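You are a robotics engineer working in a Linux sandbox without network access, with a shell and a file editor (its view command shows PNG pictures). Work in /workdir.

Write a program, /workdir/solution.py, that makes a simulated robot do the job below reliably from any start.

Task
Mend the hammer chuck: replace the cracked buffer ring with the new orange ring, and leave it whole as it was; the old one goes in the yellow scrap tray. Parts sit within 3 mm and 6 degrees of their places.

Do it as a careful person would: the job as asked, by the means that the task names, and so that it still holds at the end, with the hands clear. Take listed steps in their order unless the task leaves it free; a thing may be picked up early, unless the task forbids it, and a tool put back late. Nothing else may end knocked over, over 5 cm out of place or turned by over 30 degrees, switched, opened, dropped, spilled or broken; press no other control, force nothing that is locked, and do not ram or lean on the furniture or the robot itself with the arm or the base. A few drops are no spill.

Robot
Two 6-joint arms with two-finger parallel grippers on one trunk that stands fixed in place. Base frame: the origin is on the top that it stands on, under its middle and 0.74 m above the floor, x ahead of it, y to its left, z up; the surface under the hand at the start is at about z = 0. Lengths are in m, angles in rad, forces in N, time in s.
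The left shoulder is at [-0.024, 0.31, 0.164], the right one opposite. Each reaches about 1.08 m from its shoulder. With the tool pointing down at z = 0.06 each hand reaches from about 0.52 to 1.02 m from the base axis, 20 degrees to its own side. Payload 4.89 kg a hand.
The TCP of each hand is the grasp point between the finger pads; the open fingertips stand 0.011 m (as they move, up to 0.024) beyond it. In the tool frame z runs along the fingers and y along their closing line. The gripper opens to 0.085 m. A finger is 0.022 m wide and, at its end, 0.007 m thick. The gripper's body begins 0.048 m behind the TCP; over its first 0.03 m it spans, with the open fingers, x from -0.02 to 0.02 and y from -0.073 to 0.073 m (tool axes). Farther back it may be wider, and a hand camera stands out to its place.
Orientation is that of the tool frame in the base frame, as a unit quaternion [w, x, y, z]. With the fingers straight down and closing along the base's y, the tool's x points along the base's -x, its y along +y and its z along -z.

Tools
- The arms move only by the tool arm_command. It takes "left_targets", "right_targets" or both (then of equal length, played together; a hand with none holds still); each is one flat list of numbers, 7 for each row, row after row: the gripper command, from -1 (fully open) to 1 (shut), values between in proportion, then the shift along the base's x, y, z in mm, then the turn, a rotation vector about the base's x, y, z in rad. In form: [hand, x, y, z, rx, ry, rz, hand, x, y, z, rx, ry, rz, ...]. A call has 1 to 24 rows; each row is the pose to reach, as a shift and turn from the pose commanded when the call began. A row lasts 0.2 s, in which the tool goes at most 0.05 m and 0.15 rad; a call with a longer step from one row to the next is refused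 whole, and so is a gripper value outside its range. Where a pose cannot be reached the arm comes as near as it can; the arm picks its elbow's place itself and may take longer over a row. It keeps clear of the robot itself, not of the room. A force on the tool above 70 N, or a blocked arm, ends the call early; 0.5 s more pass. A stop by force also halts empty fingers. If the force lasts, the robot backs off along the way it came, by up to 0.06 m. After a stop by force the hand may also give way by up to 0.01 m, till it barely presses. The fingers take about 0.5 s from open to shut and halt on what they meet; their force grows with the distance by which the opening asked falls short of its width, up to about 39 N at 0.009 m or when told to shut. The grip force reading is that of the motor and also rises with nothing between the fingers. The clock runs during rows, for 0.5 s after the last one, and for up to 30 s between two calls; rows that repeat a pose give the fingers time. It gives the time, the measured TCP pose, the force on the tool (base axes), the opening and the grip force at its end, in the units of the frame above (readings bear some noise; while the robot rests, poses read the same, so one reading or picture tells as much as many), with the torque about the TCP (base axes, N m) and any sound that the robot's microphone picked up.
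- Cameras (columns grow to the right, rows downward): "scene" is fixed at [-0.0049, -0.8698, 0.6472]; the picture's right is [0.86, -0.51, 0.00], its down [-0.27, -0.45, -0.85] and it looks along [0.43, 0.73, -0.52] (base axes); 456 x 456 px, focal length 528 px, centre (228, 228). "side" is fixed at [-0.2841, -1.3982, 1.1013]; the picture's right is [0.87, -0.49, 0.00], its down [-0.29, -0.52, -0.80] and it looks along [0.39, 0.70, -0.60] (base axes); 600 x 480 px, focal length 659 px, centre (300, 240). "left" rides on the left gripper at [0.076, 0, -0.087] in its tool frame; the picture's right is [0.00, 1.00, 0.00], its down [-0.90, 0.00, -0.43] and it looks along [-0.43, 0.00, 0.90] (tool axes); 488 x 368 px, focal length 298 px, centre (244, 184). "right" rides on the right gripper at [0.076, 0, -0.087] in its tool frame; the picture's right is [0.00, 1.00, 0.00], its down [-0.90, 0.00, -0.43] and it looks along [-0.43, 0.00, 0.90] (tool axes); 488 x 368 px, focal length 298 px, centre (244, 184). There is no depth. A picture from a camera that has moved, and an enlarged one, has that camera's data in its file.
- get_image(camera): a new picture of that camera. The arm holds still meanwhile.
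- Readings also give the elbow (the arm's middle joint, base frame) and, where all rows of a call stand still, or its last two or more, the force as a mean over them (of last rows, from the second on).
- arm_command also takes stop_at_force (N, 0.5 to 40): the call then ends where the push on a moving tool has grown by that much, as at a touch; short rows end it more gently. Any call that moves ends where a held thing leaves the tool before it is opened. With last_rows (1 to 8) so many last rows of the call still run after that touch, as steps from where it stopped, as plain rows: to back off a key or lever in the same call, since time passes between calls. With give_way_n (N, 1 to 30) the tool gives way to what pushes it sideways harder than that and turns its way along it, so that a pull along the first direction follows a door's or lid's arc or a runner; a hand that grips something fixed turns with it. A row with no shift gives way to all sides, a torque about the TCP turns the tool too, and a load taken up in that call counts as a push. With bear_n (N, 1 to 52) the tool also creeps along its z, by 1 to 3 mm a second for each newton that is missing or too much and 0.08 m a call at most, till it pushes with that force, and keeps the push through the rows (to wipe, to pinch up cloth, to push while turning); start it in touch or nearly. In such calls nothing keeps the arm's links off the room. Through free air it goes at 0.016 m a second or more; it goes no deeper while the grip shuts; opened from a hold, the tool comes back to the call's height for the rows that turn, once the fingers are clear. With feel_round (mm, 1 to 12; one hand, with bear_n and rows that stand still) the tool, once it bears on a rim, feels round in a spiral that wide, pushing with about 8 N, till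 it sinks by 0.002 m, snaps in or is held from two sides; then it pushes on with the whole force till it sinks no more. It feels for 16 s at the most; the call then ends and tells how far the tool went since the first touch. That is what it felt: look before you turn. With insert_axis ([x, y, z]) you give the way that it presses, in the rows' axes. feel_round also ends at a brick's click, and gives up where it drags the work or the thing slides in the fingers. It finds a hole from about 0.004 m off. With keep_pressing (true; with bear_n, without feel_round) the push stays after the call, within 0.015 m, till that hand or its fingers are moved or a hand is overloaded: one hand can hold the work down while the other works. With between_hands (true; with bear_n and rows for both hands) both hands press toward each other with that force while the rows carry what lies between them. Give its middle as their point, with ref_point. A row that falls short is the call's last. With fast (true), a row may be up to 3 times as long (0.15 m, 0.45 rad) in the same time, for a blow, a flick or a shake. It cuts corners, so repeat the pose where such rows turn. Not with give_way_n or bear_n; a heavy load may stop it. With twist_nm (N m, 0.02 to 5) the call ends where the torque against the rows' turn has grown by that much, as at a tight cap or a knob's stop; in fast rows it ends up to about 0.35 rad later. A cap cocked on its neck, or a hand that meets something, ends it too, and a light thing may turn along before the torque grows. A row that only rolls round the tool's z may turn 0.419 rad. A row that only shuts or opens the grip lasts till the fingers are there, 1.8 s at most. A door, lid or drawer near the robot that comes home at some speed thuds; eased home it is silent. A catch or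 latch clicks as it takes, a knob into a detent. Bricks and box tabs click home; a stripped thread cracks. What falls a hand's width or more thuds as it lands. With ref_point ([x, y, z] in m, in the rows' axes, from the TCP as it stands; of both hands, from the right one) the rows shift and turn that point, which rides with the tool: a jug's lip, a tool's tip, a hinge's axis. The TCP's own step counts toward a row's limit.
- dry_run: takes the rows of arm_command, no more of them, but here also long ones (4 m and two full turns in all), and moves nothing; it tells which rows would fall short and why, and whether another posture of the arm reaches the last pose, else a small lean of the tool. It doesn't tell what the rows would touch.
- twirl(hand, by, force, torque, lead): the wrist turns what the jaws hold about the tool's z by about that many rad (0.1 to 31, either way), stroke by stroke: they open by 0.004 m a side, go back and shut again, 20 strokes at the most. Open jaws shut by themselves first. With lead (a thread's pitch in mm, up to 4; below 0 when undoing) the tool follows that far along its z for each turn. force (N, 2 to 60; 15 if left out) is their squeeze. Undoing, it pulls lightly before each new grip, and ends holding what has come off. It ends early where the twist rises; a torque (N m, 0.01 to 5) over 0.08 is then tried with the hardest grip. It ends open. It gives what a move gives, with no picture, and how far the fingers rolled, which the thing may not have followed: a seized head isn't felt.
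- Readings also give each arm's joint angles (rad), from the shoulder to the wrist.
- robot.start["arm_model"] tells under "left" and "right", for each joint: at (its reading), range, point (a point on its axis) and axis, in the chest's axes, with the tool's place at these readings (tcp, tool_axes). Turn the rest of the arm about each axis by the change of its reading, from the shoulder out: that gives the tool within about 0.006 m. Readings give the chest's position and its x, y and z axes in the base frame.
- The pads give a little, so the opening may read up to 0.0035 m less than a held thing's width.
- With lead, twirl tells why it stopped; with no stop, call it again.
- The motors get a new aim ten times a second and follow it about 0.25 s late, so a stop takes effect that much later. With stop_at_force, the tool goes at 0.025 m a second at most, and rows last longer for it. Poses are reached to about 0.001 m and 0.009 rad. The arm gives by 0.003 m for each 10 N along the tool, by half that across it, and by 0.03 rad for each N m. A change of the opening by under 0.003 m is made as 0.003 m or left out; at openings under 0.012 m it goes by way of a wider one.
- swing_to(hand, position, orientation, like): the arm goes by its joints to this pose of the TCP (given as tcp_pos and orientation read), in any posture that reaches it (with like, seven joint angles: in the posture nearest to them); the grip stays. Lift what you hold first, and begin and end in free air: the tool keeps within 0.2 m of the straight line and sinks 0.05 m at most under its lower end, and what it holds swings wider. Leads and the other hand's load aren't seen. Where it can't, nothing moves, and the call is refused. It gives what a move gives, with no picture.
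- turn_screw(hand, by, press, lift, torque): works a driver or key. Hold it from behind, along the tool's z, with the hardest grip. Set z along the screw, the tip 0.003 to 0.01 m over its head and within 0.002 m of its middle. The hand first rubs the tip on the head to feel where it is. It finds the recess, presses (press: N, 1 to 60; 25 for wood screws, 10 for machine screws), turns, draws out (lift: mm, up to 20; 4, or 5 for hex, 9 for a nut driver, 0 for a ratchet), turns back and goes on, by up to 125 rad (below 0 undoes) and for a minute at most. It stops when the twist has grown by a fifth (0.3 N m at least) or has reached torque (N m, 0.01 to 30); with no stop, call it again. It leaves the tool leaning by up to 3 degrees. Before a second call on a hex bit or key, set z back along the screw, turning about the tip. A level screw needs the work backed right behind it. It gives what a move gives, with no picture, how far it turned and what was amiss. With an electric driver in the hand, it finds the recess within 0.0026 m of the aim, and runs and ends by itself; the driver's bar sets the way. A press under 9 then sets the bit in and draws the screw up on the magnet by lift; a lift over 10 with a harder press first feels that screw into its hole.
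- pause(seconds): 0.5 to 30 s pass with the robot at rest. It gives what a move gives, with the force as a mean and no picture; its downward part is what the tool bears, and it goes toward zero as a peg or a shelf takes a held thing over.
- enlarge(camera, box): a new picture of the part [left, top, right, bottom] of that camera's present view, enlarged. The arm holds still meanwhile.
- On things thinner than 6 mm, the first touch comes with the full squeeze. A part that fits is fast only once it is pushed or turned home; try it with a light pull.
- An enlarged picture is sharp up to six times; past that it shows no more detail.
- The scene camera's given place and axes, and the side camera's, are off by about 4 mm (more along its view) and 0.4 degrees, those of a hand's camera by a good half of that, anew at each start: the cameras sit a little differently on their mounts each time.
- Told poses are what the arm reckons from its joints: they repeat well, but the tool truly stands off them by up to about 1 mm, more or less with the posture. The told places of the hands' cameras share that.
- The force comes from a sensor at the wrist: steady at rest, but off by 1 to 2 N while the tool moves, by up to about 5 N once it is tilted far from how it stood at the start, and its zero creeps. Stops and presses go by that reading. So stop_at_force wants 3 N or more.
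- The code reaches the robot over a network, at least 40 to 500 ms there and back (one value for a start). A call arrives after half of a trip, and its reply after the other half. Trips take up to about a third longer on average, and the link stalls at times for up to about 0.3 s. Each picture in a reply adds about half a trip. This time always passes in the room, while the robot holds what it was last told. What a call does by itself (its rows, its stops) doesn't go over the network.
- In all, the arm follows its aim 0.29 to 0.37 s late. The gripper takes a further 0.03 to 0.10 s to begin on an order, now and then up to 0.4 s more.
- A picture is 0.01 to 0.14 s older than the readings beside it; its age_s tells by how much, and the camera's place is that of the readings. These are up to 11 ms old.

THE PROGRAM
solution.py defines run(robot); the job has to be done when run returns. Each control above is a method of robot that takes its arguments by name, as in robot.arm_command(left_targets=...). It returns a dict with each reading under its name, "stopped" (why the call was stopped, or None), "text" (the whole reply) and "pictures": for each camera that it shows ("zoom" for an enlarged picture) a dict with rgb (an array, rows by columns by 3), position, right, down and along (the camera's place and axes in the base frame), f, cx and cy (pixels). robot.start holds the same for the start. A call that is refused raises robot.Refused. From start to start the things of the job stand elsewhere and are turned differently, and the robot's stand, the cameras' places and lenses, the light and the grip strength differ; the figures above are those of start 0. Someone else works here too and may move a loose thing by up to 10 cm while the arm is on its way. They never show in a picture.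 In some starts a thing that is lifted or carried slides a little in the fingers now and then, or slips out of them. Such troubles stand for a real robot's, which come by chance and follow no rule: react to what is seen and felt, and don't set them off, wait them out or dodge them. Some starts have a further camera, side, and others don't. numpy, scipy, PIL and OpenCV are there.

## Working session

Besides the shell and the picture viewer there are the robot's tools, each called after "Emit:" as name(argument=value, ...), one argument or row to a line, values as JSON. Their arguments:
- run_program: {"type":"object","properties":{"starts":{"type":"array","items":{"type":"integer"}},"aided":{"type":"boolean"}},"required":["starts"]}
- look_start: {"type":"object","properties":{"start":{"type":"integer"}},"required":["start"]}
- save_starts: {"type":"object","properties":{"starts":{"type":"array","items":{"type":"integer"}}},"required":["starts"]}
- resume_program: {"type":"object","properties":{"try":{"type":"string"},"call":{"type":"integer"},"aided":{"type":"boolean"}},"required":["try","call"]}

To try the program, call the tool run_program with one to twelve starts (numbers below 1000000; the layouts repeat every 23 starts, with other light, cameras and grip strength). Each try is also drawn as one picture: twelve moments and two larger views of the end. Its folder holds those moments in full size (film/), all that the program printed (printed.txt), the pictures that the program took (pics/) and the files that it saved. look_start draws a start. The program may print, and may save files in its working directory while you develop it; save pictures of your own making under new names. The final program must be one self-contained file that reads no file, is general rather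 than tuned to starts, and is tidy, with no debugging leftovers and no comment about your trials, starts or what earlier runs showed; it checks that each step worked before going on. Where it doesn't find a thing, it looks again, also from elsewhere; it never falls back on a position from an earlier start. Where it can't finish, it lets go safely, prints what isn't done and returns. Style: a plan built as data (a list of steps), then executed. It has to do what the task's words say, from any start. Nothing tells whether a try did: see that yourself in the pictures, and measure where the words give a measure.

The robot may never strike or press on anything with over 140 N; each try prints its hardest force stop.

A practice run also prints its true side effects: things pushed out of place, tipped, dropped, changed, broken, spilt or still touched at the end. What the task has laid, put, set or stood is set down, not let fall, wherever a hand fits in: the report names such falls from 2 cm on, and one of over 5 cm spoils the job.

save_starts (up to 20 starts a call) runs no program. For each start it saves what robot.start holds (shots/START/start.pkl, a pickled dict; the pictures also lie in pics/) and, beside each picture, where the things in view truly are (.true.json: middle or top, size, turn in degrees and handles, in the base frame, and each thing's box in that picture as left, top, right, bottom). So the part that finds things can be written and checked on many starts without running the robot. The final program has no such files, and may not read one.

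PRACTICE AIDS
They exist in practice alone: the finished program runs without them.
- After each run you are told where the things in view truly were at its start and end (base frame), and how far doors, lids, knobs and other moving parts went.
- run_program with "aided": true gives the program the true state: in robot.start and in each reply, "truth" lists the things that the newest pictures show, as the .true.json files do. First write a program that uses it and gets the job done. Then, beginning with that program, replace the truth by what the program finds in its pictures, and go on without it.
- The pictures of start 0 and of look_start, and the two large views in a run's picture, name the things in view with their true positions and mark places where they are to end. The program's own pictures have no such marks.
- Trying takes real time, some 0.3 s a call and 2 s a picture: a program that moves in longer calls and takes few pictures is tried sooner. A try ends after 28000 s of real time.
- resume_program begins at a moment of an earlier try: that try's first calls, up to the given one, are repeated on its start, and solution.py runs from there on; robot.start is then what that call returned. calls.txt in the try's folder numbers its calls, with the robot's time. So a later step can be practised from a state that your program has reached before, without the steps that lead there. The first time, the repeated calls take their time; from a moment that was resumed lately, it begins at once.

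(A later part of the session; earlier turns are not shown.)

Emit:
run_program(
  starts=[97,98,99,100,101,102,103,104,105,106,107,108],
)

```text
start 97: the program ran to its end; ended at 641 s after 365 calls; force stops 0; side effects: none; picture: runs/068_start97/film.png
truly, at the start (base frame, m): hammer nose barrel middle [0.429, -0.356, 0.064], turned -142.0 degrees; orange ring middle [0.261, -0.429, 0.007], turned 131.0 degrees; grey grip sleeve middle [0.429, -0.356, 0.083], turned -142.0 degrees; black dust cap middle [0.429, -0.356, 0.12], turned -142.0 degrees; scrap tray top [0.471, -0.52, 0.004], turned -90.0 degrees; upper drill shell middle [0.392, -0.032, 0.012], turned -90.0 degrees; drill battery middle [0.259, 0.015, 0.024], turned -90.0 degrees; grey terminal block middle [0.491, 0.065, 0.015], turned -90.0 degrees; green control board middle [0.491, 0.125, 0.016], turned -90.0 degrees; lower drill shell middle [0.337, 0.166, 0.018], turned -90.0 degrees; blue capacitor middle [0.491, 0.18, 0.015], turned -90.0 degrees; yellow scrap tray middle [0.471, -0.52, 0.015], turned -90.0 degrees; hammer chuck leaflet middle [0.643, -0.387, 0.133], turned -89.0 degrees; cordless drill leaflet middle [0.637, 0.195, 0.133], turned -90.0 degrees; gearbox end cover middle [0.503, -0.75, 0.008], turned -90.0 degrees; short bronze ring gear middle [0.416, -0.75, 0.007], turned -90.0 degrees
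truly, at the end (base frame, m): hammer nose barrel middle [0.429, -0.356, 0.064], turned -142.0 degrees; orange ring middle [0.429, -0.356, 0.069], turned 135.0 degrees; bronze stop ring middle [0.429, -0.356, 0.081], turned -142.0 degrees; grey grip sleeve middle [0.429, -0.356, 0.083], turned -142.0 degrees; black dust cap middle [0.429, -0.356, 0.12], turned -142.0 degrees; cracked buffer ring middle [0.472, -0.52, 0.011], turned 172.0 degrees; scrap tray top [0.471, -0.52, 0.004], turned -90.0 degrees; hammer chuck leaflet middle [0.643, -0.387, 0.133], turned -89.0 degrees; drill motor middle [0.494, 0.26, 0.018], turned -90.0 degrees; cordless drill leaflet middle [0.637, 0.195, 0.133], turned -90.0 degrees; blue capacitor middle [0.491, 0.18, 0.015], turned -90.0 degrees; yellow scrap tray middle [0.471, -0.52, 0.015], turned -90.0 degrees; lower drill shell middle [0.337, 0.166, 0.018], turned -90.0 degrees; green control board middle [0.491, 0.125, 0.016], turned -90.0 degrees; grey terminal block middle [0.491, 0.065, 0.015], turned -90.0 degrees; trigger switch middle [0.251, 0.388, 0.016], turned -90.0 degrees
orange ring: it is no longer under the hand
stop ring: it slipped out of the fingers
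The chuck is mended and the cracked ring lies in the scrap tray.

start 98: the program ran to its end; ended at 447 s after 297 calls; force stops 0; side effects: none; picture: runs/068_start98/film.png
truly, at the start (base frame, m): hammer nose barrel middle [0.401, -0.134, 0.064], turned -124.0 degrees; orange ring middle [0.191, -0.266, 0.007], turned 131.0 degrees; grey grip sleeve middle [0.401, -0.134, 0.083], turned -124.0 degrees; black dust cap middle [0.401, -0.134, 0.12], turned -124.0 degrees; scrap tray top [0.405, -0.319, 0.004], turned -132.0 degrees; upper drill shell middle [0.392, 0.118, 0.012], turned -90.0 degrees; hammer chuck leaflet middle [0.612, -0.22, 0.133], turned -87.0 degrees; short bronze ring gear middle [0.416, -0.6, 0.007], turned -90.0 degrees; yellow scrap tray middle [0.405, -0.319, 0.015], turned -132.0 degrees; grey terminal block middle [0.491, 0.215, 0.015], turned -90.0 degrees; tall black ring gear middle [0.326, -0.6, 0.01], turned -90.0 degrees; gearbox end cover middle [0.503, -0.6, 0.008], turned -90.0 degrees; green control board middle [0.491, 0.275, 0.016], turned -90.0 degrees; cordless drill leaflet middle [0.637, 0.345, 0.133], turned -90.0 degrees; gearbox housing middle [0.336, -0.72, 0.038], turned -90.0 degrees; large ball bearing middle [0.426, -0.73, 0.005], turned -90.0 degrees
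truly, at the end (base frame, m): hammer nose barrel middle [0.401, -0.134, 0.064], turned -124.0 degrees; orange ring middle [0.401, -0.134, 0.069], turned 112.0 degrees; grey grip sleeve middle [0.401, -0.134, 0.083], turned -124.0 degrees; black dust cap middle [0.401, -0.134, 0.12], turned -125.0 degrees; cracked buffer ring middle [0.405, -0.317, 0.011], turned 118.0 degrees; scrap tray top [0.405, -0.319, 0.004], turned -132.0 degrees; hammer chuck leaflet middle [0.612, -0.22, 0.133], turned -87.0 degrees; yellow scrap tray middle [0.405, -0.319, 0.015], turned -132.0 degrees; upper drill shell middle [0.392, 0.118, 0.012], turned -90.0 degrees
orange ring: it is not seen between the fingers
The chuck is mended and the cracked ring lies in the scrap tray.

start 99: the program ran to its end; ended at 429 s after 311 calls; force stops 0; side effects: none; picture: runs/068_start99/film.png
truly, at the start (base frame, m): hammer nose barrel middle [0.222, -0.178, 0.064], turned -95.0 degrees; orange ring middle [0.336, -0.209, 0.007], turned 109.0 degrees; grey grip sleeve middle [0.222, -0.178, 0.083], turned -95.0 degrees; black dust cap middle [0.222, -0.178, 0.12], turned -95.0 degrees; scrap tray top [0.277, -0.381, 0.004], turned 156.0 degrees; mixer gearbox leaflet middle [0.548, -0.845, 0.133], turned -90.0 degrees; hammer chuck leaflet middle [0.545, -0.22, 0.133], turned -91.0 degrees; gearbox end cover middle [0.403, -0.6, 0.008], turned -90.0 degrees; short bronze ring gear middle [0.316, -0.6, 0.007], turned -90.0 degrees; large ball bearing middle [0.326, -0.73, 0.005], turned -90.0 degrees; gearbox housing middle [0.236, -0.72, 0.038], turned -90.0 degrees; upper drill shell middle [0.292, 0.118, 0.012], turned -90.0 degrees
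truly, at the end (base frame, m): hammer nose barrel middle [0.222, -0.178, 0.064], turned -96.0 degrees; orange ring middle [0.222, -0.178, 0.069], turned 110.0 degrees; grey grip sleeve middle [0.222, -0.178, 0.083], turned -96.0 degrees; black dust cap middle [0.222, -0.178, 0.12], turned -98.0 degrees; cracked buffer ring middle [0.277, -0.381, 0.011], turned -62.0 degrees; scrap tray top [0.277, -0.381, 0.004], turned 156.0 degrees; yellow scrap tray middle [0.277, -0.381, 0.015], turned 156.0 degrees; hammer chuck leaflet middle [0.545, -0.22, 0.133], turned -91.0 degrees; upper drill shell middle [0.292, 0.118, 0.012], turned -90.0 degrees
cracked ring: the fingers are empty
orange ring: it is not seen between the fingers
The chuck is mended and the cracked ring lies in the scrap tray.

start 100: the program ran to its end; ended at 548 s after 379 calls; force stops 0; side effects: none; picture: runs/068_start100/film.png
truly, at the start (base frame, m): hammer nose barrel middle [0.395, -0.346, 0.064], turned -68.0 degrees; orange ring middle [0.366, -0.535, 0.007], turned 162.0 degrees; grey grip sleeve middle [0.395, -0.346, 0.083], turned -68.0 degrees; black dust cap middle [0.395, -0.346, 0.12], turned -68.0 degrees; scrap tray top [0.214, -0.406, 0.004], turned -9.0 degrees; hammer chuck leaflet middle [0.581, -0.395, 0.133], turned -88.0 degrees; grey terminal block middle [0.441, 0.065, 0.015], turned -90.0 degrees; upper drill shell middle [0.342, -0.032, 0.012], turned -90.0 degrees; green control board middle [0.441, 0.125, 0.016], turned -90.0 degrees; cordless drill leaflet middle [0.587, 0.195, 0.133], turned -90.0 degrees; blue capacitor middle [0.441, 0.18, 0.015], turned -90.0 degrees; lower drill shell middle [0.287, 0.166, 0.018], turned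 -90.0 degrees; drill battery middle [0.209, 0.015, 0.024], turned -90.0 degrees; drill motor middle [0.444, 0.26, 0.018], turned -90.0 degrees; yellow scrap tray middle [0.214, -0.406, 0.015], turned -9.0 degrees
truly, at the end (base frame, m): hammer nose barrel middle [0.394, -0.346, 0.064], turned -68.0 degrees; orange ring middle [0.395, -0.345, 0.069], turned 158.0 degrees; grey grip sleeve middle [0.395, -0.346, 0.083], turned -68.0 degrees; black dust cap middle [0.394, -0.346, 0.12], turned -69.0 degrees; cracked buffer ring middle [0.21, -0.408, 0.011], turned -46.0 degrees; scrap tray top [0.214, -0.406, 0.004], turned -9.0 degrees; hammer chuck leaflet middle [0.581, -0.395, 0.133], turned -88.0 degrees; cordless drill leaflet middle [0.587, 0.195, 0.133], turned -90.0 degrees; drill motor middle [0.444, 0.26, 0.018], turned -90.0 degrees; blue capacitor middle [0.441, 0.18, 0.015], turned -90.0 degrees; green control board middle [0.441, 0.125, 0.016], turned -90.0 degrees; yellow scrap tray middle [0.214, -0.406, 0.015], turned -9.0 degrees; lower drill shell middle [0.287, 0.166, 0.018], turned -90.0 degrees; grey terminal block middle [0.441, 0.065, 0.015], turned -90.0 degrees; trigger switch middle [0.201, 0.388, 0.016], turned -90.0 degrees; upper drill shell middle [0.342, -0.032, 0.012], turned -90.0 degrees
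dust cap: the barrel could not be seen from several sides
stop ring: it slipped out of the fingers
stop ring: it sits badly in the fingers
The chuck is mended and the cracked ring lies in the scrap tray.

start 101: the program ran to its end; ended at 515 s after 360 calls; force stops 0; side effects: none; picture: runs/068_start101/film.png
truly, at the start (base frame, m): hammer nose barrel middle [0.402, -0.203, 0.064], turned -131.0 degrees; orange ring middle [0.278, -0.335, 0.007], turned -141.0 degrees; grey grip sleeve middle [0.402, -0.203, 0.083], turned -131.0 degrees; black dust cap middle [0.402, -0.203, 0.12], turned -131.0 degrees; scrap tray top [0.471, -0.37, 0.004], turned -90.0 degrees; short bronze ring gear middle [0.416, -0.6, 0.007], turned -90.0 degrees; gearbox end cover middle [0.503, -0.6, 0.008], turned -90.0 degrees; tall black ring gear middle [0.326, -0.6, 0.01], turned -90.0 degrees; large ball bearing middle [0.426, -0.73, 0.005], turned -90.0 degrees; gearbox housing middle [0.336, -0.72, 0.038], turned -90.0 degrees; hammer chuck leaflet middle [0.644, -0.255, 0.133], turned -90.0 degrees; upper drill shell middle [0.392, 0.118, 0.012], turned -90.0 degrees; mixer gearbox leaflet middle [0.648, -0.845, 0.133], turned -90.0 degrees; yellow scrap tray middle [0.471, -0.37, 0.015], turned -90.0 degrees; grey terminal block middle [0.491, 0.215, 0.015], turned -90.0 degrees; output carrier middle [0.496, -0.962, 0.034], turned -90.0 degrees
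truly, at the end (base frame, m): hammer nose barrel middle [0.402, -0.203, 0.064], turned -131.0 degrees; orange ring middle [0.402, -0.203, 0.069], turned -172.0 degrees; grey grip sleeve middle [0.402, -0.203, 0.083], turned -131.0 degrees; black dust cap middle [0.402, -0.203, 0.12], turned -129.0 degrees; cracked buffer ring middle [0.472, -0.366, 0.011], turned -160.0 degrees; scrap tray top [0.471, -0.37, 0.004], turned -90.0 degrees; hammer chuck leaflet middle [0.644, -0.255, 0.133], turned -90.0 degrees; yellow scrap tray middle [0.471, -0.37, 0.015], turned -90.0 degrees; upper drill shell middle [0.392, 0.118, 0.012], turned -90.0 degrees
orange ring: it sits badly in the fingers
stop ring: it slipped out of the fingers
The chuck is mended and the cracked ring lies in the scrap tray.

start 102: the program ran to its end; ended at 519 s after 294 calls; force stops 0; side effects: none; picture: runs/068_start102/film.png
truly, at the start (base frame, m): hammer nose barrel middle [0.344, -0.194, 0.064], turned -94.0 degrees; orange ring middle [0.275, -0.386, 0.007], turned -121.0 degrees; grey grip sleeve middle [0.344, -0.194, 0.083], turned -94.0 degrees; black dust cap middle [0.344, -0.194, 0.12], turned -94.0 degrees; scrap tray top [0.471, -0.37, 0.004], turned -90.0 degrees; short bronze ring gear middle [0.416, -0.6, 0.007], turned -90.0 degrees; gearbox end cover middle [0.503, -0.6, 0.008], turned -90.0 degrees; upper drill shell middle [0.392, 0.118, 0.012], turned -90.0 degrees; tall black ring gear middle [0.326, -0.6, 0.01], turned -90.0 degrees; yellow scrap tray middle [0.471, -0.37, 0.015], turned -90.0 degrees; hammer chuck leaflet middle [0.644, -0.2, 0.133], turned -90.0 degrees; drill battery middle [0.259, 0.165, 0.024], turned -90.0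 degrees; large ball bearing middle [0.426, -0.73, 0.005], turned -90.0 degrees; gearbox housing middle [0.336, -0.72, 0.038], turned -90.0 degrees; grey terminal block middle [0.491, 0.215, 0.015], turned -90.0 degrees; green control board middle [0.491, 0.275, 0.016], turned -90.0 degrees
truly, at the end (base frame, m): hammer nose barrel middle [0.344, -0.194, 0.064], turned -94.0 degrees; orange ring middle [0.343, -0.194, 0.069], turned -126.0 degrees; grey grip sleeve middle [0.344, -0.194, 0.083], turned -95.0 degrees; black dust cap middle [0.344, -0.194, 0.12], turned -95.0 degrees; cracked buffer ring middle [0.47, -0.368, 0.011], turned 24.0 degrees; scrap tray top [0.471, -0.37, 0.004], turned -90.0 degrees; hammer chuck leaflet middle [0.644, -0.2, 0.133], turned -90.0 degrees; yellow scrap tray middle [0.471, -0.37, 0.015], turned -90.0 degrees; upper drill shell middle [0.392, 0.118, 0.012], turned -90.0 degrees
The chuck is mended and the cracked ring lies in the scrap tray.

start 103: the program ran to its end; ended at 443 s after 293 calls; force stops 0; side effects: none; picture: runs/068_start103/film.png
truly, at the start (base frame, m): hammer nose barrel middle [0.299, -0.196, 0.064], turned -88.0 degrees; orange ring middle [0.446, -0.367, 0.007], turned -72.0 degrees; grey grip sleeve middle [0.299, -0.196, 0.083], turned -88.0 degrees; black dust cap middle [0.299, -0.196, 0.12], turned -88.0 degrees; scrap tray top [0.447, -0.256, 0.004], turned 156.0 degrees; short bronze ring gear middle [0.416, -0.6, 0.007], turned -90.0 degrees; gearbox end cover middle [0.503, -0.6, 0.008], turned -90.0 degrees; tall black ring gear middle [0.326, -0.6, 0.01], turned -90.0 degrees; large ball bearing middle [0.426, -0.73, 0.005], turned -90.0 degrees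; gearbox housing middle [0.336, -0.72, 0.038], turned -90.0 degrees; upper drill shell middle [0.392, 0.118, 0.012], turned -90.0 degrees; mixer gearbox leaflet middle [0.648, -0.845, 0.133], turned -90.0 degrees; hammer chuck leaflet middle [0.635, -0.216, 0.133], turned -90.0 degrees; yellow scrap tray middle [0.447, -0.256, 0.015], turned 156.0 degrees; drill battery middle [0.259, 0.165, 0.024], turned -90.0 degrees
truly, at the end (base frame, m): hammer nose barrel middle [0.298, -0.196, 0.064], turned -88.0 degrees; orange ring middle [0.298, -0.196, 0.069], turned -62.0 degrees; grey grip sleeve middle [0.299, -0.196, 0.083], turned -88.0 degrees; black dust cap middle [0.298, -0.196, 0.12], turned -87.0 degrees; cracked buffer ring middle [0.448, -0.256, 0.011], turned -106.0 degrees; scrap tray top [0.447, -0.256, 0.004], turned 156.0 degrees; green control board middle [0.491, 0.275, 0.016], turned -90.0 degrees; grey terminal block middle [0.491, 0.215, 0.015], turned -90.0 degrees; lower drill shell middle [0.337, 0.316, 0.018], turned -90.0 degrees; yellow scrap tray middle [0.447, -0.256, 0.015], turned 156.0 degrees; cordless drill leaflet middle [0.637, 0.345, 0.133], turned -90.0 degrees; blue capacitor middle [0.491, 0.33, 0.015], turned -90.0 degrees; upper drill shell middle [0.392, 0.118, 0.012], turned -90.0 degrees; drill battery middle [0.259, 0.165, 0.024], turned -90.0 degrees; drill motor middle [0.494, 0.41, 0.018], turned -90.0 degrees; hammer chuck leaflet middle [0.635, -0.216, 0.133], turned -90.0 degrees
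cracked ring: the fingers are empty
orange ring: it is not seen between the fingers
The chuck is mended and the cracked ring lies in the scrap tray.

start 104: the program ran to its end; ended at 794 s after 441 calls; force stops 0; side effects: none; picture: runs/068_start104/film.png
truly, at the start (base frame, m): hammer nose barrel middle [0.361, -0.224, 0.064], turned -101.0 degrees; orange ring middle [0.186, -0.331, 0.007], turned 62.0 degrees; grey grip sleeve middle [0.361, -0.224, 0.083], turned -101.0 degrees; black dust cap middle [0.361, -0.224, 0.12], turned -101.0 degrees; scrap tray top [0.471, -0.37, 0.004], turned -90.0 degrees; hammer chuck leaflet middle [0.634, -0.233, 0.133], turned -90.0 degrees; short bronze ring gear middle [0.416, -0.6, 0.007], turned -90.0 degrees; gearbox end cover middle [0.503, -0.6, 0.008], turned -90.0 degrees; tall black ring gear middle [0.326, -0.6, 0.01], turned -90.0 degrees; upper drill shell middle [0.392, 0.118, 0.012], turned -90.0 degrees; yellow scrap tray middle [0.471, -0.37, 0.015], turned -90.0 degrees; large ball bearing middle [0.426, -0.73, 0.005], turned -90.0 degrees; gearbox housing middle [0.336, -0.72, 0.038], turned -90.0 degrees; grey terminal block middle [0.491, 0.215, 0.015], turned -90.0 degrees; mixer gearbox leaflet middle [0.648, -0.845, 0.133], turned -90.0 degrees; green control board middle [0.491, 0.275, 0.016], turned -90.0 degrees
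truly, at the end (base frame, m): hammer nose barrel middle [0.361, -0.224, 0.064], turned -101.0 degrees; orange ring middle [0.361, -0.224, 0.069], turned 64.0 degrees; grey grip sleeve middle [0.361, -0.224, 0.083], turned -12.0 degrees; black dust cap middle [0.361, -0.224, 0.12], turned -99.0 degrees; cracked buffer ring middle [0.472, -0.37, 0.011], turned 96.0 degrees; scrap tray top [0.471, -0.37, 0.004], turned -90.0 degrees; hammer chuck leaflet middle [0.634, -0.233, 0.133], turned -90.0 degrees; yellow scrap tray middle [0.471, -0.37, 0.015], turned -90.0 degrees
grip sleeve: it slipped out of the fingers
grip sleeve: it is no longer under the hand
stop ring: it slipped out of the fingers
The chuck is mended and the cracked ring lies in the scrap tray.

start 105: the program ran to its end; ended at 478 s after 321 calls; force stops 0; side effects: none; picture: runs/068_start105/film.png
truly, at the start (base frame, m): hammer nose barrel middle [0.377, -0.146, 0.064], turned -107.0 degrees; orange ring middle [0.199, -0.407, 0.007], turned -154.0 degrees; grey grip sleeve middle [0.377, -0.146, 0.083], turned -107.0 degrees; black dust cap middle [0.377, -0.146, 0.12], turned -107.0 degrees; scrap tray top [0.375, -0.33, 0.004], turned 31.0 degrees; tall black ring gear middle [0.326, -0.6, 0.01], turned -90.0 degrees; short bronze ring gear middle [0.416, -0.6, 0.007], turned -90.0 degrees; upper drill shell middle [0.392, 0.118, 0.012], turned -90.0 degrees; gearbox housing middle [0.336, -0.72, 0.038], turned -90.0 degrees; gearbox end cover middle [0.503, -0.6, 0.008], turned -90.0 degrees; hammer chuck leaflet middle [0.598, -0.246, 0.133], turned -85.0 degrees; large ball bearing middle [0.426, -0.73, 0.005], turned -90.0 degrees; yellow scrap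 tray middle [0.375, -0.33, 0.015], turned 31.0 degrees; drill battery middle [0.259, 0.165, 0.024], turned -90.0 degrees
truly, at the end (base frame, m): hammer nose barrel middle [0.378, -0.146, 0.064], turned -107.0 degrees; orange ring middle [0.377, -0.146, 0.069], turned -161.0 degrees; grey grip sleeve middle [0.378, -0.145, 0.083], turned -107.0 degrees; black dust cap middle [0.378, -0.146, 0.12], turned -107.0 degrees; cracked buffer ring middle [0.376, -0.328, 0.011], turned 134.0 degrees; scrap tray top [0.375, -0.33, 0.004], turned 31.0 degrees; hammer chuck leaflet middle [0.598, -0.246, 0.133], turned -85.0 degrees; yellow scrap tray middle [0.375, -0.33, 0.015], turned 31.0 degrees; upper drill shell middle [0.392, 0.118, 0.012], turned -90.0 degrees
orange ring: it sits badly in the fingers
orange ring: it is not seen between the fingers
The chuck is mended and the cracked ring lies in the scrap tray.

start 106: the program ran to its end; ended at 562 s after 355 calls; force stops 0; side effects: none; picture: runs/068_start106/film.png
truly, at the start (base frame, m): hammer nose barrel middle [0.401, -0.287, 0.064], turned -151.0 degrees; orange ring middle [0.352, -0.454, 0.007], turned 36.0 degrees; grey grip sleeve middle [0.401, -0.287, 0.083], turned -151.0 degrees; black dust cap middle [0.401, -0.287, 0.12], turned -151.0 degrees; scrap tray top [0.471, -0.47, 0.004], turned -90.0 degrees; yellow scrap tray middle [0.471, -0.47, 0.015], turned -90.0 degrees; short bronze ring gear middle [0.416, -0.7, 0.007], turned -90.0 degrees; gearbox end cover middle [0.503, -0.7, 0.008], turned -90.0 degrees; tall black ring gear middle [0.326, -0.7, 0.01], turned -90.0 degrees; upper drill shell middle [0.392, 0.018, 0.012], turned -90.0 degrees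; drill battery middle [0.259, 0.065, 0.024], turned -90.0 degrees; grey terminal block middle [0.491, 0.115, 0.015], turned -90.0 degrees; gearbox housing middle [0.336, -0.82, 0.038], turned -90.0 degrees; large ball bearing middle [0.426, -0.83, 0.005], turned -90.0 degrees; hammer chuck leaflet middle [0.635, -0.259, 0.133], turned -91.0 degrees; green control board middle [0.491, 0.175, 0.016], turned -90.0 degrees
truly, at the end (base frame, m): hammer nose barrel middle [0.402, -0.283, 0.064], turned -151.0 degrees; orange ring middle [0.402, -0.283, 0.069], turned 36.0 degrees; grey grip sleeve middle [0.402, -0.284, 0.083], turned -151.0 degrees; black dust cap middle [0.402, -0.283, 0.12], turned -152.0 degrees; cracked buffer ring middle [0.469, -0.47, 0.011], turned -166.0 degrees; scrap tray top [0.471, -0.47, 0.004], turned -90.0 degrees; hammer chuck leaflet middle [0.635, -0.259, 0.133], turned -91.0 degrees; cordless drill leaflet middle [0.637, 0.245, 0.133], turned -90.0 degrees; blue capacitor middle [0.491, 0.23, 0.015], turned -90.0 degrees; lower drill shell middle [0.337, 0.216, 0.018], turned -90.0 degrees; drill motor middle [0.494, 0.31, 0.018], turned -90.0 degrees; green control board middle [0.491, 0.175, 0.016], turned -90.0 degrees; grey terminal block middle [0.491, 0.115, 0.015], turned -90.0 degrees; yellow scrap tray middle [0.471, -0.47, 0.015], turned -90.0 degrees; drill battery middle [0.259, 0.065, 0.024], turned -90.0 degrees; upper drill shell middle [0.392, 0.018, 0.012], turned -90.0 degrees
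orange ring: it is not seen between the fingers
dust cap: it is no longer under the hand
dust cap: it sits badly in the fingers
The chuck is mended and the cracked ring lies in the scrap tray.

start 107: the program ran to its end; ended at 529 s after 314 calls; force stops 0; side effects: none; picture: runs/068_start107/film.png
truly, at the start (base frame, m): hammer nose barrel middle [0.345, -0.323, 0.064], turned -32.0 degrees; orange ring middle [0.357, -0.54, 0.007], turned 118.0 degrees; grey grip sleeve middle [0.345, -0.323, 0.083], turned -32.0 degrees; black dust cap middle [0.345, -0.323, 0.12], turned -32.0 degrees; scrap tray top [0.471, -0.52, 0.004], turned -90.0 degrees; tall black ring gear middle [0.326, -0.75, 0.01], turned -90.0 degrees; gearbox housing middle [0.336, -0.87, 0.038], turned -90.0 degrees; short bronze ring gear middle [0.416, -0.75, 0.007], turned -90.0 degrees; large ball bearing middle [0.426, -0.88, 0.005], turned -90.0 degrees; gearbox end cover middle [0.503, -0.75, 0.008], turned -90.0 degrees; upper drill shell middle [0.392, -0.032, 0.012], turned -90.0 degrees; drill battery middle [0.259, 0.015, 0.024], turned -90.0 degrees; grey terminal block middle [0.491, 0.065, 0.015], turned -90.0 degrees; green control board middle [0.491, 0.125, 0.016], turned -90.0 degrees; lower drill shell middle [0.337, 0.166, 0.018], turned -90.0 degrees; blue capacitor middle [0.491, 0.18, 0.015], turned -90.0 degrees
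truly, at the end (base frame, m): hammer nose barrel middle [0.345, -0.323, 0.064], turned -32.0 degrees; orange ring middle [0.345, -0.323, 0.069], turned 115.0 degrees; grey grip sleeve middle [0.345, -0.322, 0.083], turned -33.0 degrees; black dust cap middle [0.345, -0.323, 0.12], turned -34.0 degrees; cracked buffer ring middle [0.471, -0.521, 0.011], turned -123.0 degrees; scrap tray top [0.471, -0.52, 0.004], turned -90.0 degrees; drill motor middle [0.494, 0.26, 0.018], turned -90.0 degrees; cordless drill leaflet middle [0.637, 0.195, 0.133], turned -90.0 degrees; blue capacitor middle [0.491, 0.18, 0.015], turned -90.0 degrees; lower drill shell middle [0.337, 0.166, 0.018], turned -90.0 degrees; green control board middle [0.491, 0.125, 0.016], turned -90.0 degrees; hammer chuck leaflet middle [0.633, -0.359, 0.133], turned -90.0 degrees; grey terminal block middle [0.491, 0.065, 0.015], turned -90.0 degrees; yellow scrap tray middle [0.471, -0.52, 0.015], turned -90.0 degrees; trigger switch middle [0.251, 0.388, 0.016], turned -90.0 degrees; upper drill shell middle [0.392, -0.032, 0.012], turned -90.0 degrees
grip sleeve: it is no longer under the hand
The chuck is mended and the cracked ring lies in the scrap tray.

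start 108: the program ran to its end; ended at 536 s after 352 calls; force stops 0; side effects: none; picture: runs/068_start108/film.png
truly, at the start (base frame, m): hammer nose barrel middle [0.397, -0.281, 0.064], turned -51.0 degrees; orange ring middle [0.314, -0.502, 0.007], turned 141.0 degrees; grey grip sleeve middle [0.397, -0.281, 0.083], turned -51.0 degrees; black dust cap middle [0.397, -0.281, 0.12], turned -51.0 degrees; scrap tray top [0.471, -0.52, 0.004], turned -90.0 degrees; upper drill shell middle [0.392, -0.032, 0.012], turned -90.0 degrees; yellow scrap tray middle [0.471, -0.52, 0.015], turned -90.0 degrees; hammer chuck leaflet middle [0.644, -0.385, 0.133], turned -90.0 degrees; grey terminal block middle [0.491, 0.065, 0.015], turned -90.0 degrees; green control board middle [0.491, 0.125, 0.016], turned -90.0 degrees; cordless drill leaflet middle [0.637, 0.195, 0.133], turned -90.0 degrees; blue capacitor middle [0.491, 0.18, 0.015], turned -90.0 degrees; lower drill shell middle [0.337, 0.166, 0.018], turned -90.0 degrees
truly, at the end (base frame, m): hammer nose barrel middle [0.397, -0.281, 0.064], turned -51.0 degrees; orange ring middle [0.397, -0.281, 0.069], turned 143.0 degrees; grey grip sleeve middle [0.397, -0.282, 0.083], turned -52.0 degrees; black dust cap middle [0.397, -0.281, 0.12], turned -52.0 degrees; cracked buffer ring middle [0.471, -0.521, 0.011], turned -68.0 degrees; scrap tray top [0.471, -0.52, 0.004], turned -90.0 degrees; drill motor middle [0.494, 0.26, 0.018], turned -90.0 degrees; cordless drill leaflet middle [0.637, 0.195, 0.133], turned -90.0 degrees; blue capacitor middle [0.491, 0.18, 0.015], turned -90.0 degrees; hammer chuck leaflet middle [0.644, -0.385, 0.133], turned -90.0 degrees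; lower drill shell middle [0.337, 0.166, 0.018], turned -90.0 degrees; green control board middle [0.491, 0.125, 0.016], turned -90.0 degrees; upper drill shell middle [0.392, -0.032, 0.012], turned -90.0 degrees; grey terminal block middle [0.491, 0.065, 0.015], turned -90.0 degrees; trigger switch middle [0.251, 0.388, 0.016], turned -90.0 degrees; yellow scrap tray middle [0.471, -0.52, 0.015], turned -90.0 degrees
orange ring: it sits badly in the fingers
grip sleeve: it sits badly in the fingers
The chuck is mended and the cracked ring lies in the scrap tray.
```

View /workdir/runs/068_start104/film.png

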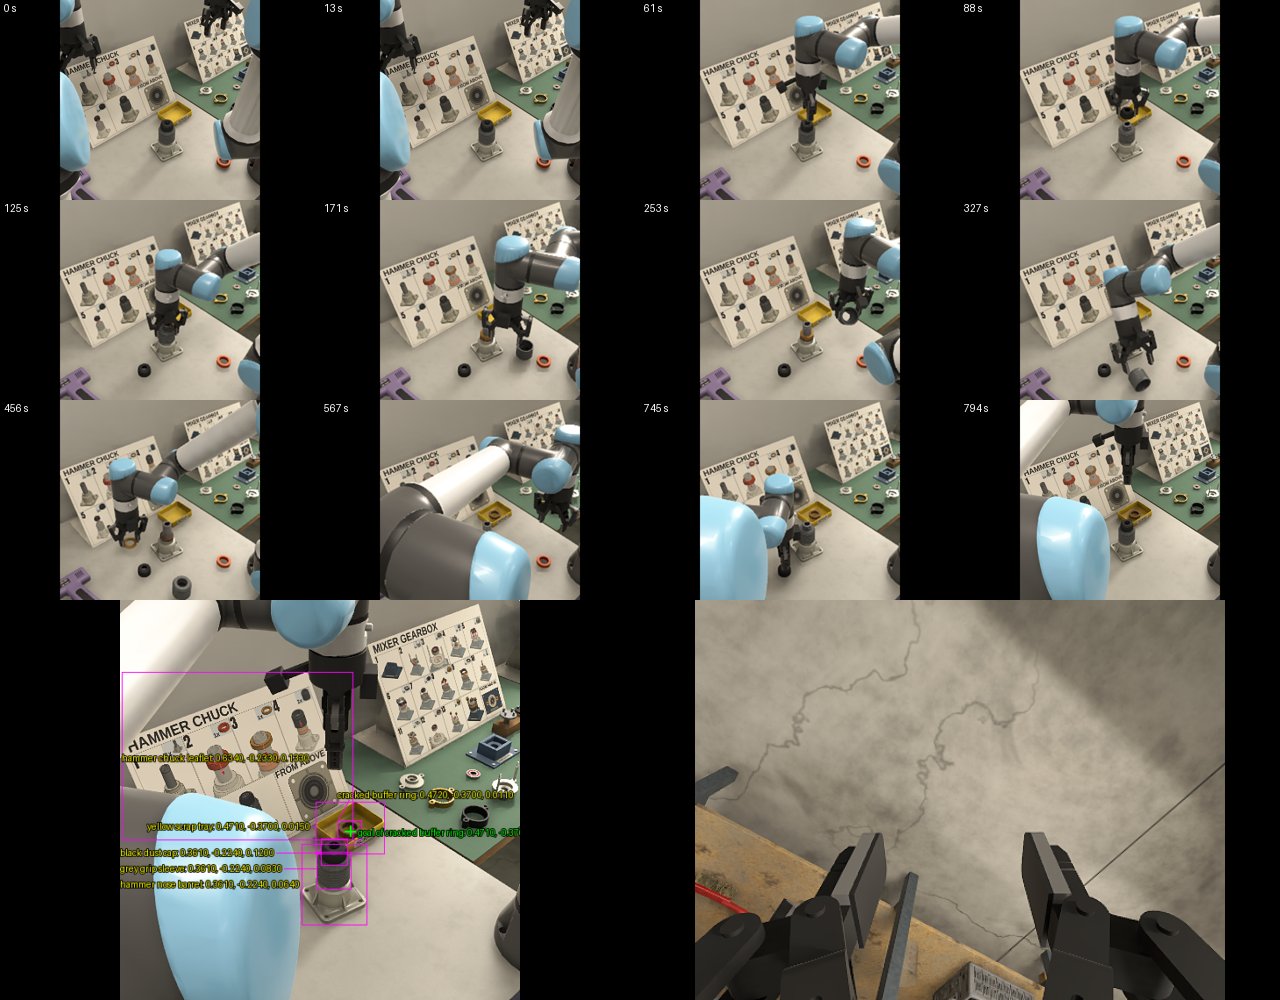

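View /workdir/runs/068_start106/film.png

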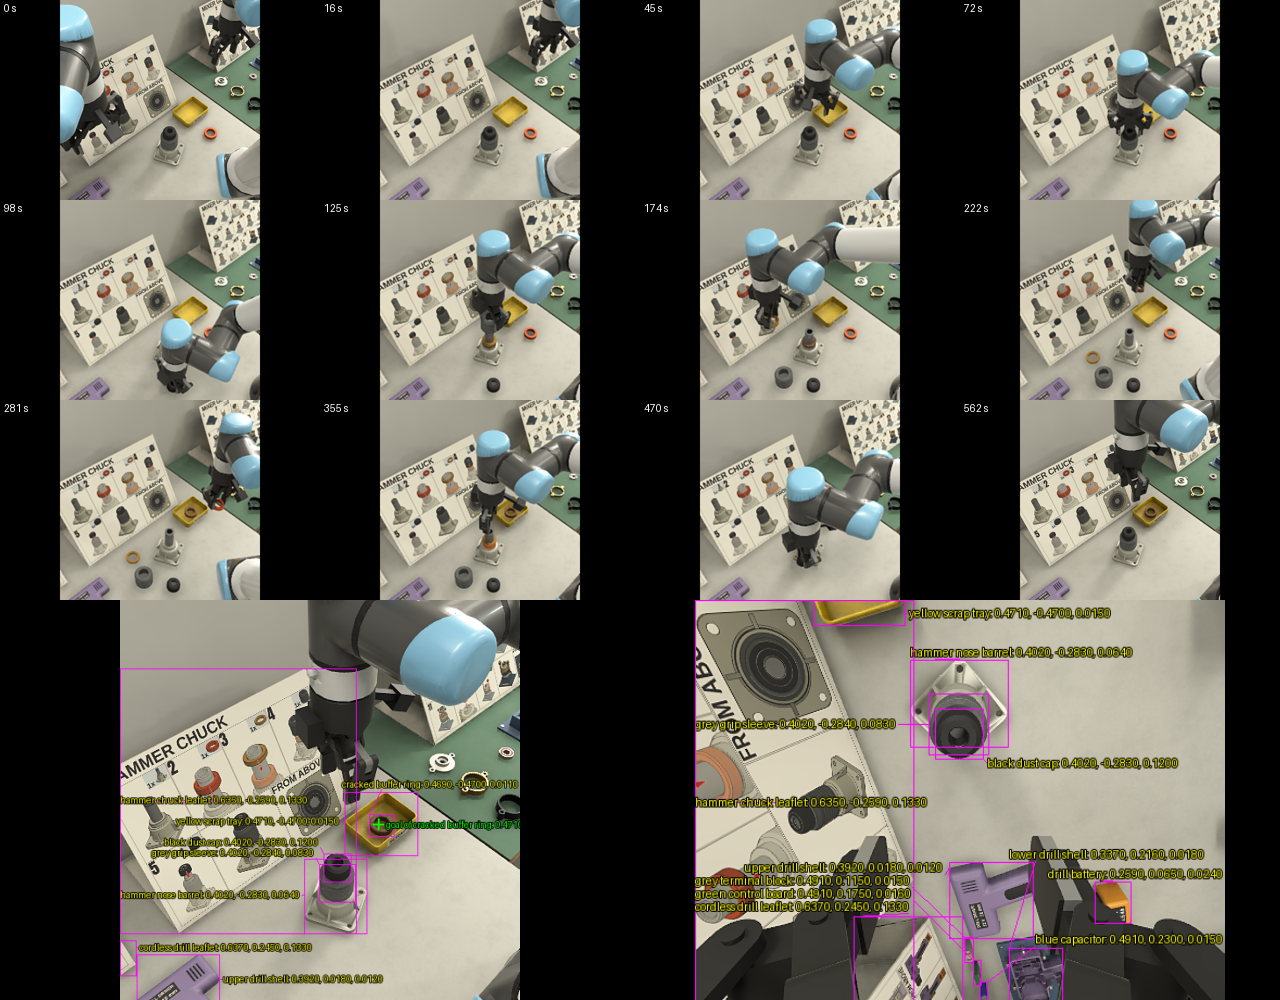

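```bash
cd /workdir && ls runs/068_start104 runs/068_start104/film && ls runs/068_start104/pics | wc -l && for r in runs/067_start* runs/068_start*; do echo "== $r: $(grep -v 'is mended' $r/printed.txt | tr '\n' ';')"; done
```

```text
runs/068_start104:
calls.txt
film
film.png
pics
printed.txt
solution.py

runs/068_start104/film:
00_0s.png
01_13s.png
02_61s.png
03_88s.png
04_125s.png
05_171s.png
06_253s.png
07_327s.png
08_456s.png
09_567s.png
10_745s.png
11_794s.png
416
== runs/067_start85: orange ring: it sits badly in the fingers;
== runs/067_start86: orange ring: it is not seen between the fingers;
== runs/067_start87: grip sleeve: it slipped out of the fingers;grip sleeve: it is no longer under the hand;grip sleeve: it slipped out of the fingers;grip sleeve: it slipped out of the fingers;stop ring: it slipped out of the fingers;
== runs/067_start88: orange ring: it is not seen between the fingers;
== runs/067_start89: dust cap: it slipped out of the fingers;
== runs/067_start90: orange ring: it is not seen between the fingers;
== runs/067_start91: 
== runs/067_start92: 
== runs/067_start93: 
== runs/067_start94: 
== runs/067_start95: dust cap: it slipped out of the fingers;dust cap: it sits badly in the fingers;
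== runs/067_start96: 
== runs/068_start100: dust cap: the barrel could not be seen from several sides;stop ring: it slipped out of the fingers;stop ring: it sits badly in the fingers;
== runs/068_start101: orange ring: it sits badly in the fingers;stop ring: it slipped out of the fingers;
== runs/068_start102: 
== runs/068_start103: cracked ring: the fingers are empty;orange ring: it is not seen between the fingers;
== runs/068_start104: grip sleeve: it slipped out of the fingers;grip sleeve: it is no longer under the hand;stop ring: it slipped out of the fingers;
== runs/068_start105: orange ring: it sits badly in the fingers;orange ring: it is not seen between the fingers;
== runs/068_start106: orange ring: it is not seen between the fingers;dust cap: it is no longer under the hand;dust cap: it sits badly in the fingers;
== runs/068_start107: grip sleeve: it is no longer under the hand;
== runs/068_start108: orange ring: it sits badly in the fingers;grip sleeve: it sits badly in the fingers;
== runs/068_start97: orange ring: it is no longer under the hand;stop ring: it slipped out of the fingers;
== runs/068_start98: orange ring: it is not seen between the fingers;
== runs/068_start99: cracked ring: the fingers are empty;orange ring: it is not seen between the fingers;
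```

```bash
cd /workdir && grep -n -E "not seen between|fingers are empty|no longer under|slipped out|sits badly" solution.py; cat lg.sh; head -c 1500 runs/068_start99/calls.txt; ls runs/068_start99/pics | head -20
```

```text
605:                raise Slipped("it slipped out of the fingers")
986:            raise Slipped("the fingers are empty")
1005:        raise Trouble("it is not seen between the fingers")
1178:                raise Trouble("it is no longer under the hand")
1248:            raise Trouble("it sits badly in the fingers")
1302:            raise Trouble("it sits badly in the fingers")
#!/bin/bash
# lg.sh run  : compact log
grep -v "^fit\|enlarge\|get_image\|take_over" runs/$1/log.txt | sed 's/stopped in row \([0-9]*\) ([a-z]* hand): the force on the tool changed by as much as was asked.*/TOUCH/; s/{.stop_at_force.: /{/; s/F \[[^]]*\] //' | cut -c1-${2:-150}
1 0.1 s get_image
2 0.9 s enlarge
3 1.2 s enlarge
4 1.5 s enlarge
5 1.9 s get_image
6 2.8 s enlarge
7 3.5 s enlarge
8 5.4 s enlarge
9 6.1 s get_image
10 7.3 s enlarge
11 8.3 s enlarge
12 9.1 s enlarge
13 14.8 s arm_command
14 18.4 s arm_command
15 18.5 s dry_run
16 21.9 s arm_command
17 22.0 s get_image
18 22.1 s dry_run
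19 25.5 s arm_command
20 25.6 s get_image
21 25.7 s dry_run
22 27.5 s arm_command
23 27.6 s get_image
24 29.3 s arm_command
25 29.4 s dry_run
26 32.3 s arm_command
27 32.3 s get_image
28 32.4 s enlarge
29 32.8 s dry_run
30 34.2 s arm_command
31 34.3 s get_image
32 34.4 s enlarge
33 34.7 s dry_run
34 37.9 s arm_command
35 38.0 s get_image
36 38.1 s enlarge
37 38.4 s dry_run
38 41.6 s arm_command
39 41.7 s get_image
40 41.8 s enlarge
41 42.1 s dry_run
42 45.5 s arm_command
43 45.6 s get_image
44 45.7 s enlarge
45 45.9 s dry_run
46 51.2 s arm_command
47 53.9 s arm_command
48 53.9 s get_image
49 54.0 s enlarge
50 54.2 s dry_run
51 57.7 s arm_command
52 57.8 s get_image
53 57.9 s enlarge
54 58.2 s dry_run
55 59.9 s arm_command
56 59.9 s get_image
57 60.0 s enlarge
58 61.3 s arm_command
59 65.9 s arm_command
60 67.4 s arm_command
61 71.2 s arm_command
62 72.7 s arm_command
63 72.7 s get_image
64 72.8 s enlarge
65 73.6 s dry_run
66 75.7 s arm_command
67 75.7 s get_image
68 77.4 s arm_command
69 82.5 s arm_command
70 87.1 s arm_command
71 88.6 s arm_command
72 92.6 s arm_command
73 93.7 s arm_command
74 93.7 s get_image
75 93.8 s enlarge
76 95.8 s arm_command
77 95.9000_left.json
000_left.png
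000_right.json
000_right.png
000_scene.json
000_scene.png
000_side.json
000_side.png
001_scene.json
001_scene.png
002_zoom.json
002_zoom.png
003_zoom.json
003_zoom.png
004_zoom.json
004_zoom.png
005_scene.json
005_scene.png
006_zoom.json
006_zoom.png
```

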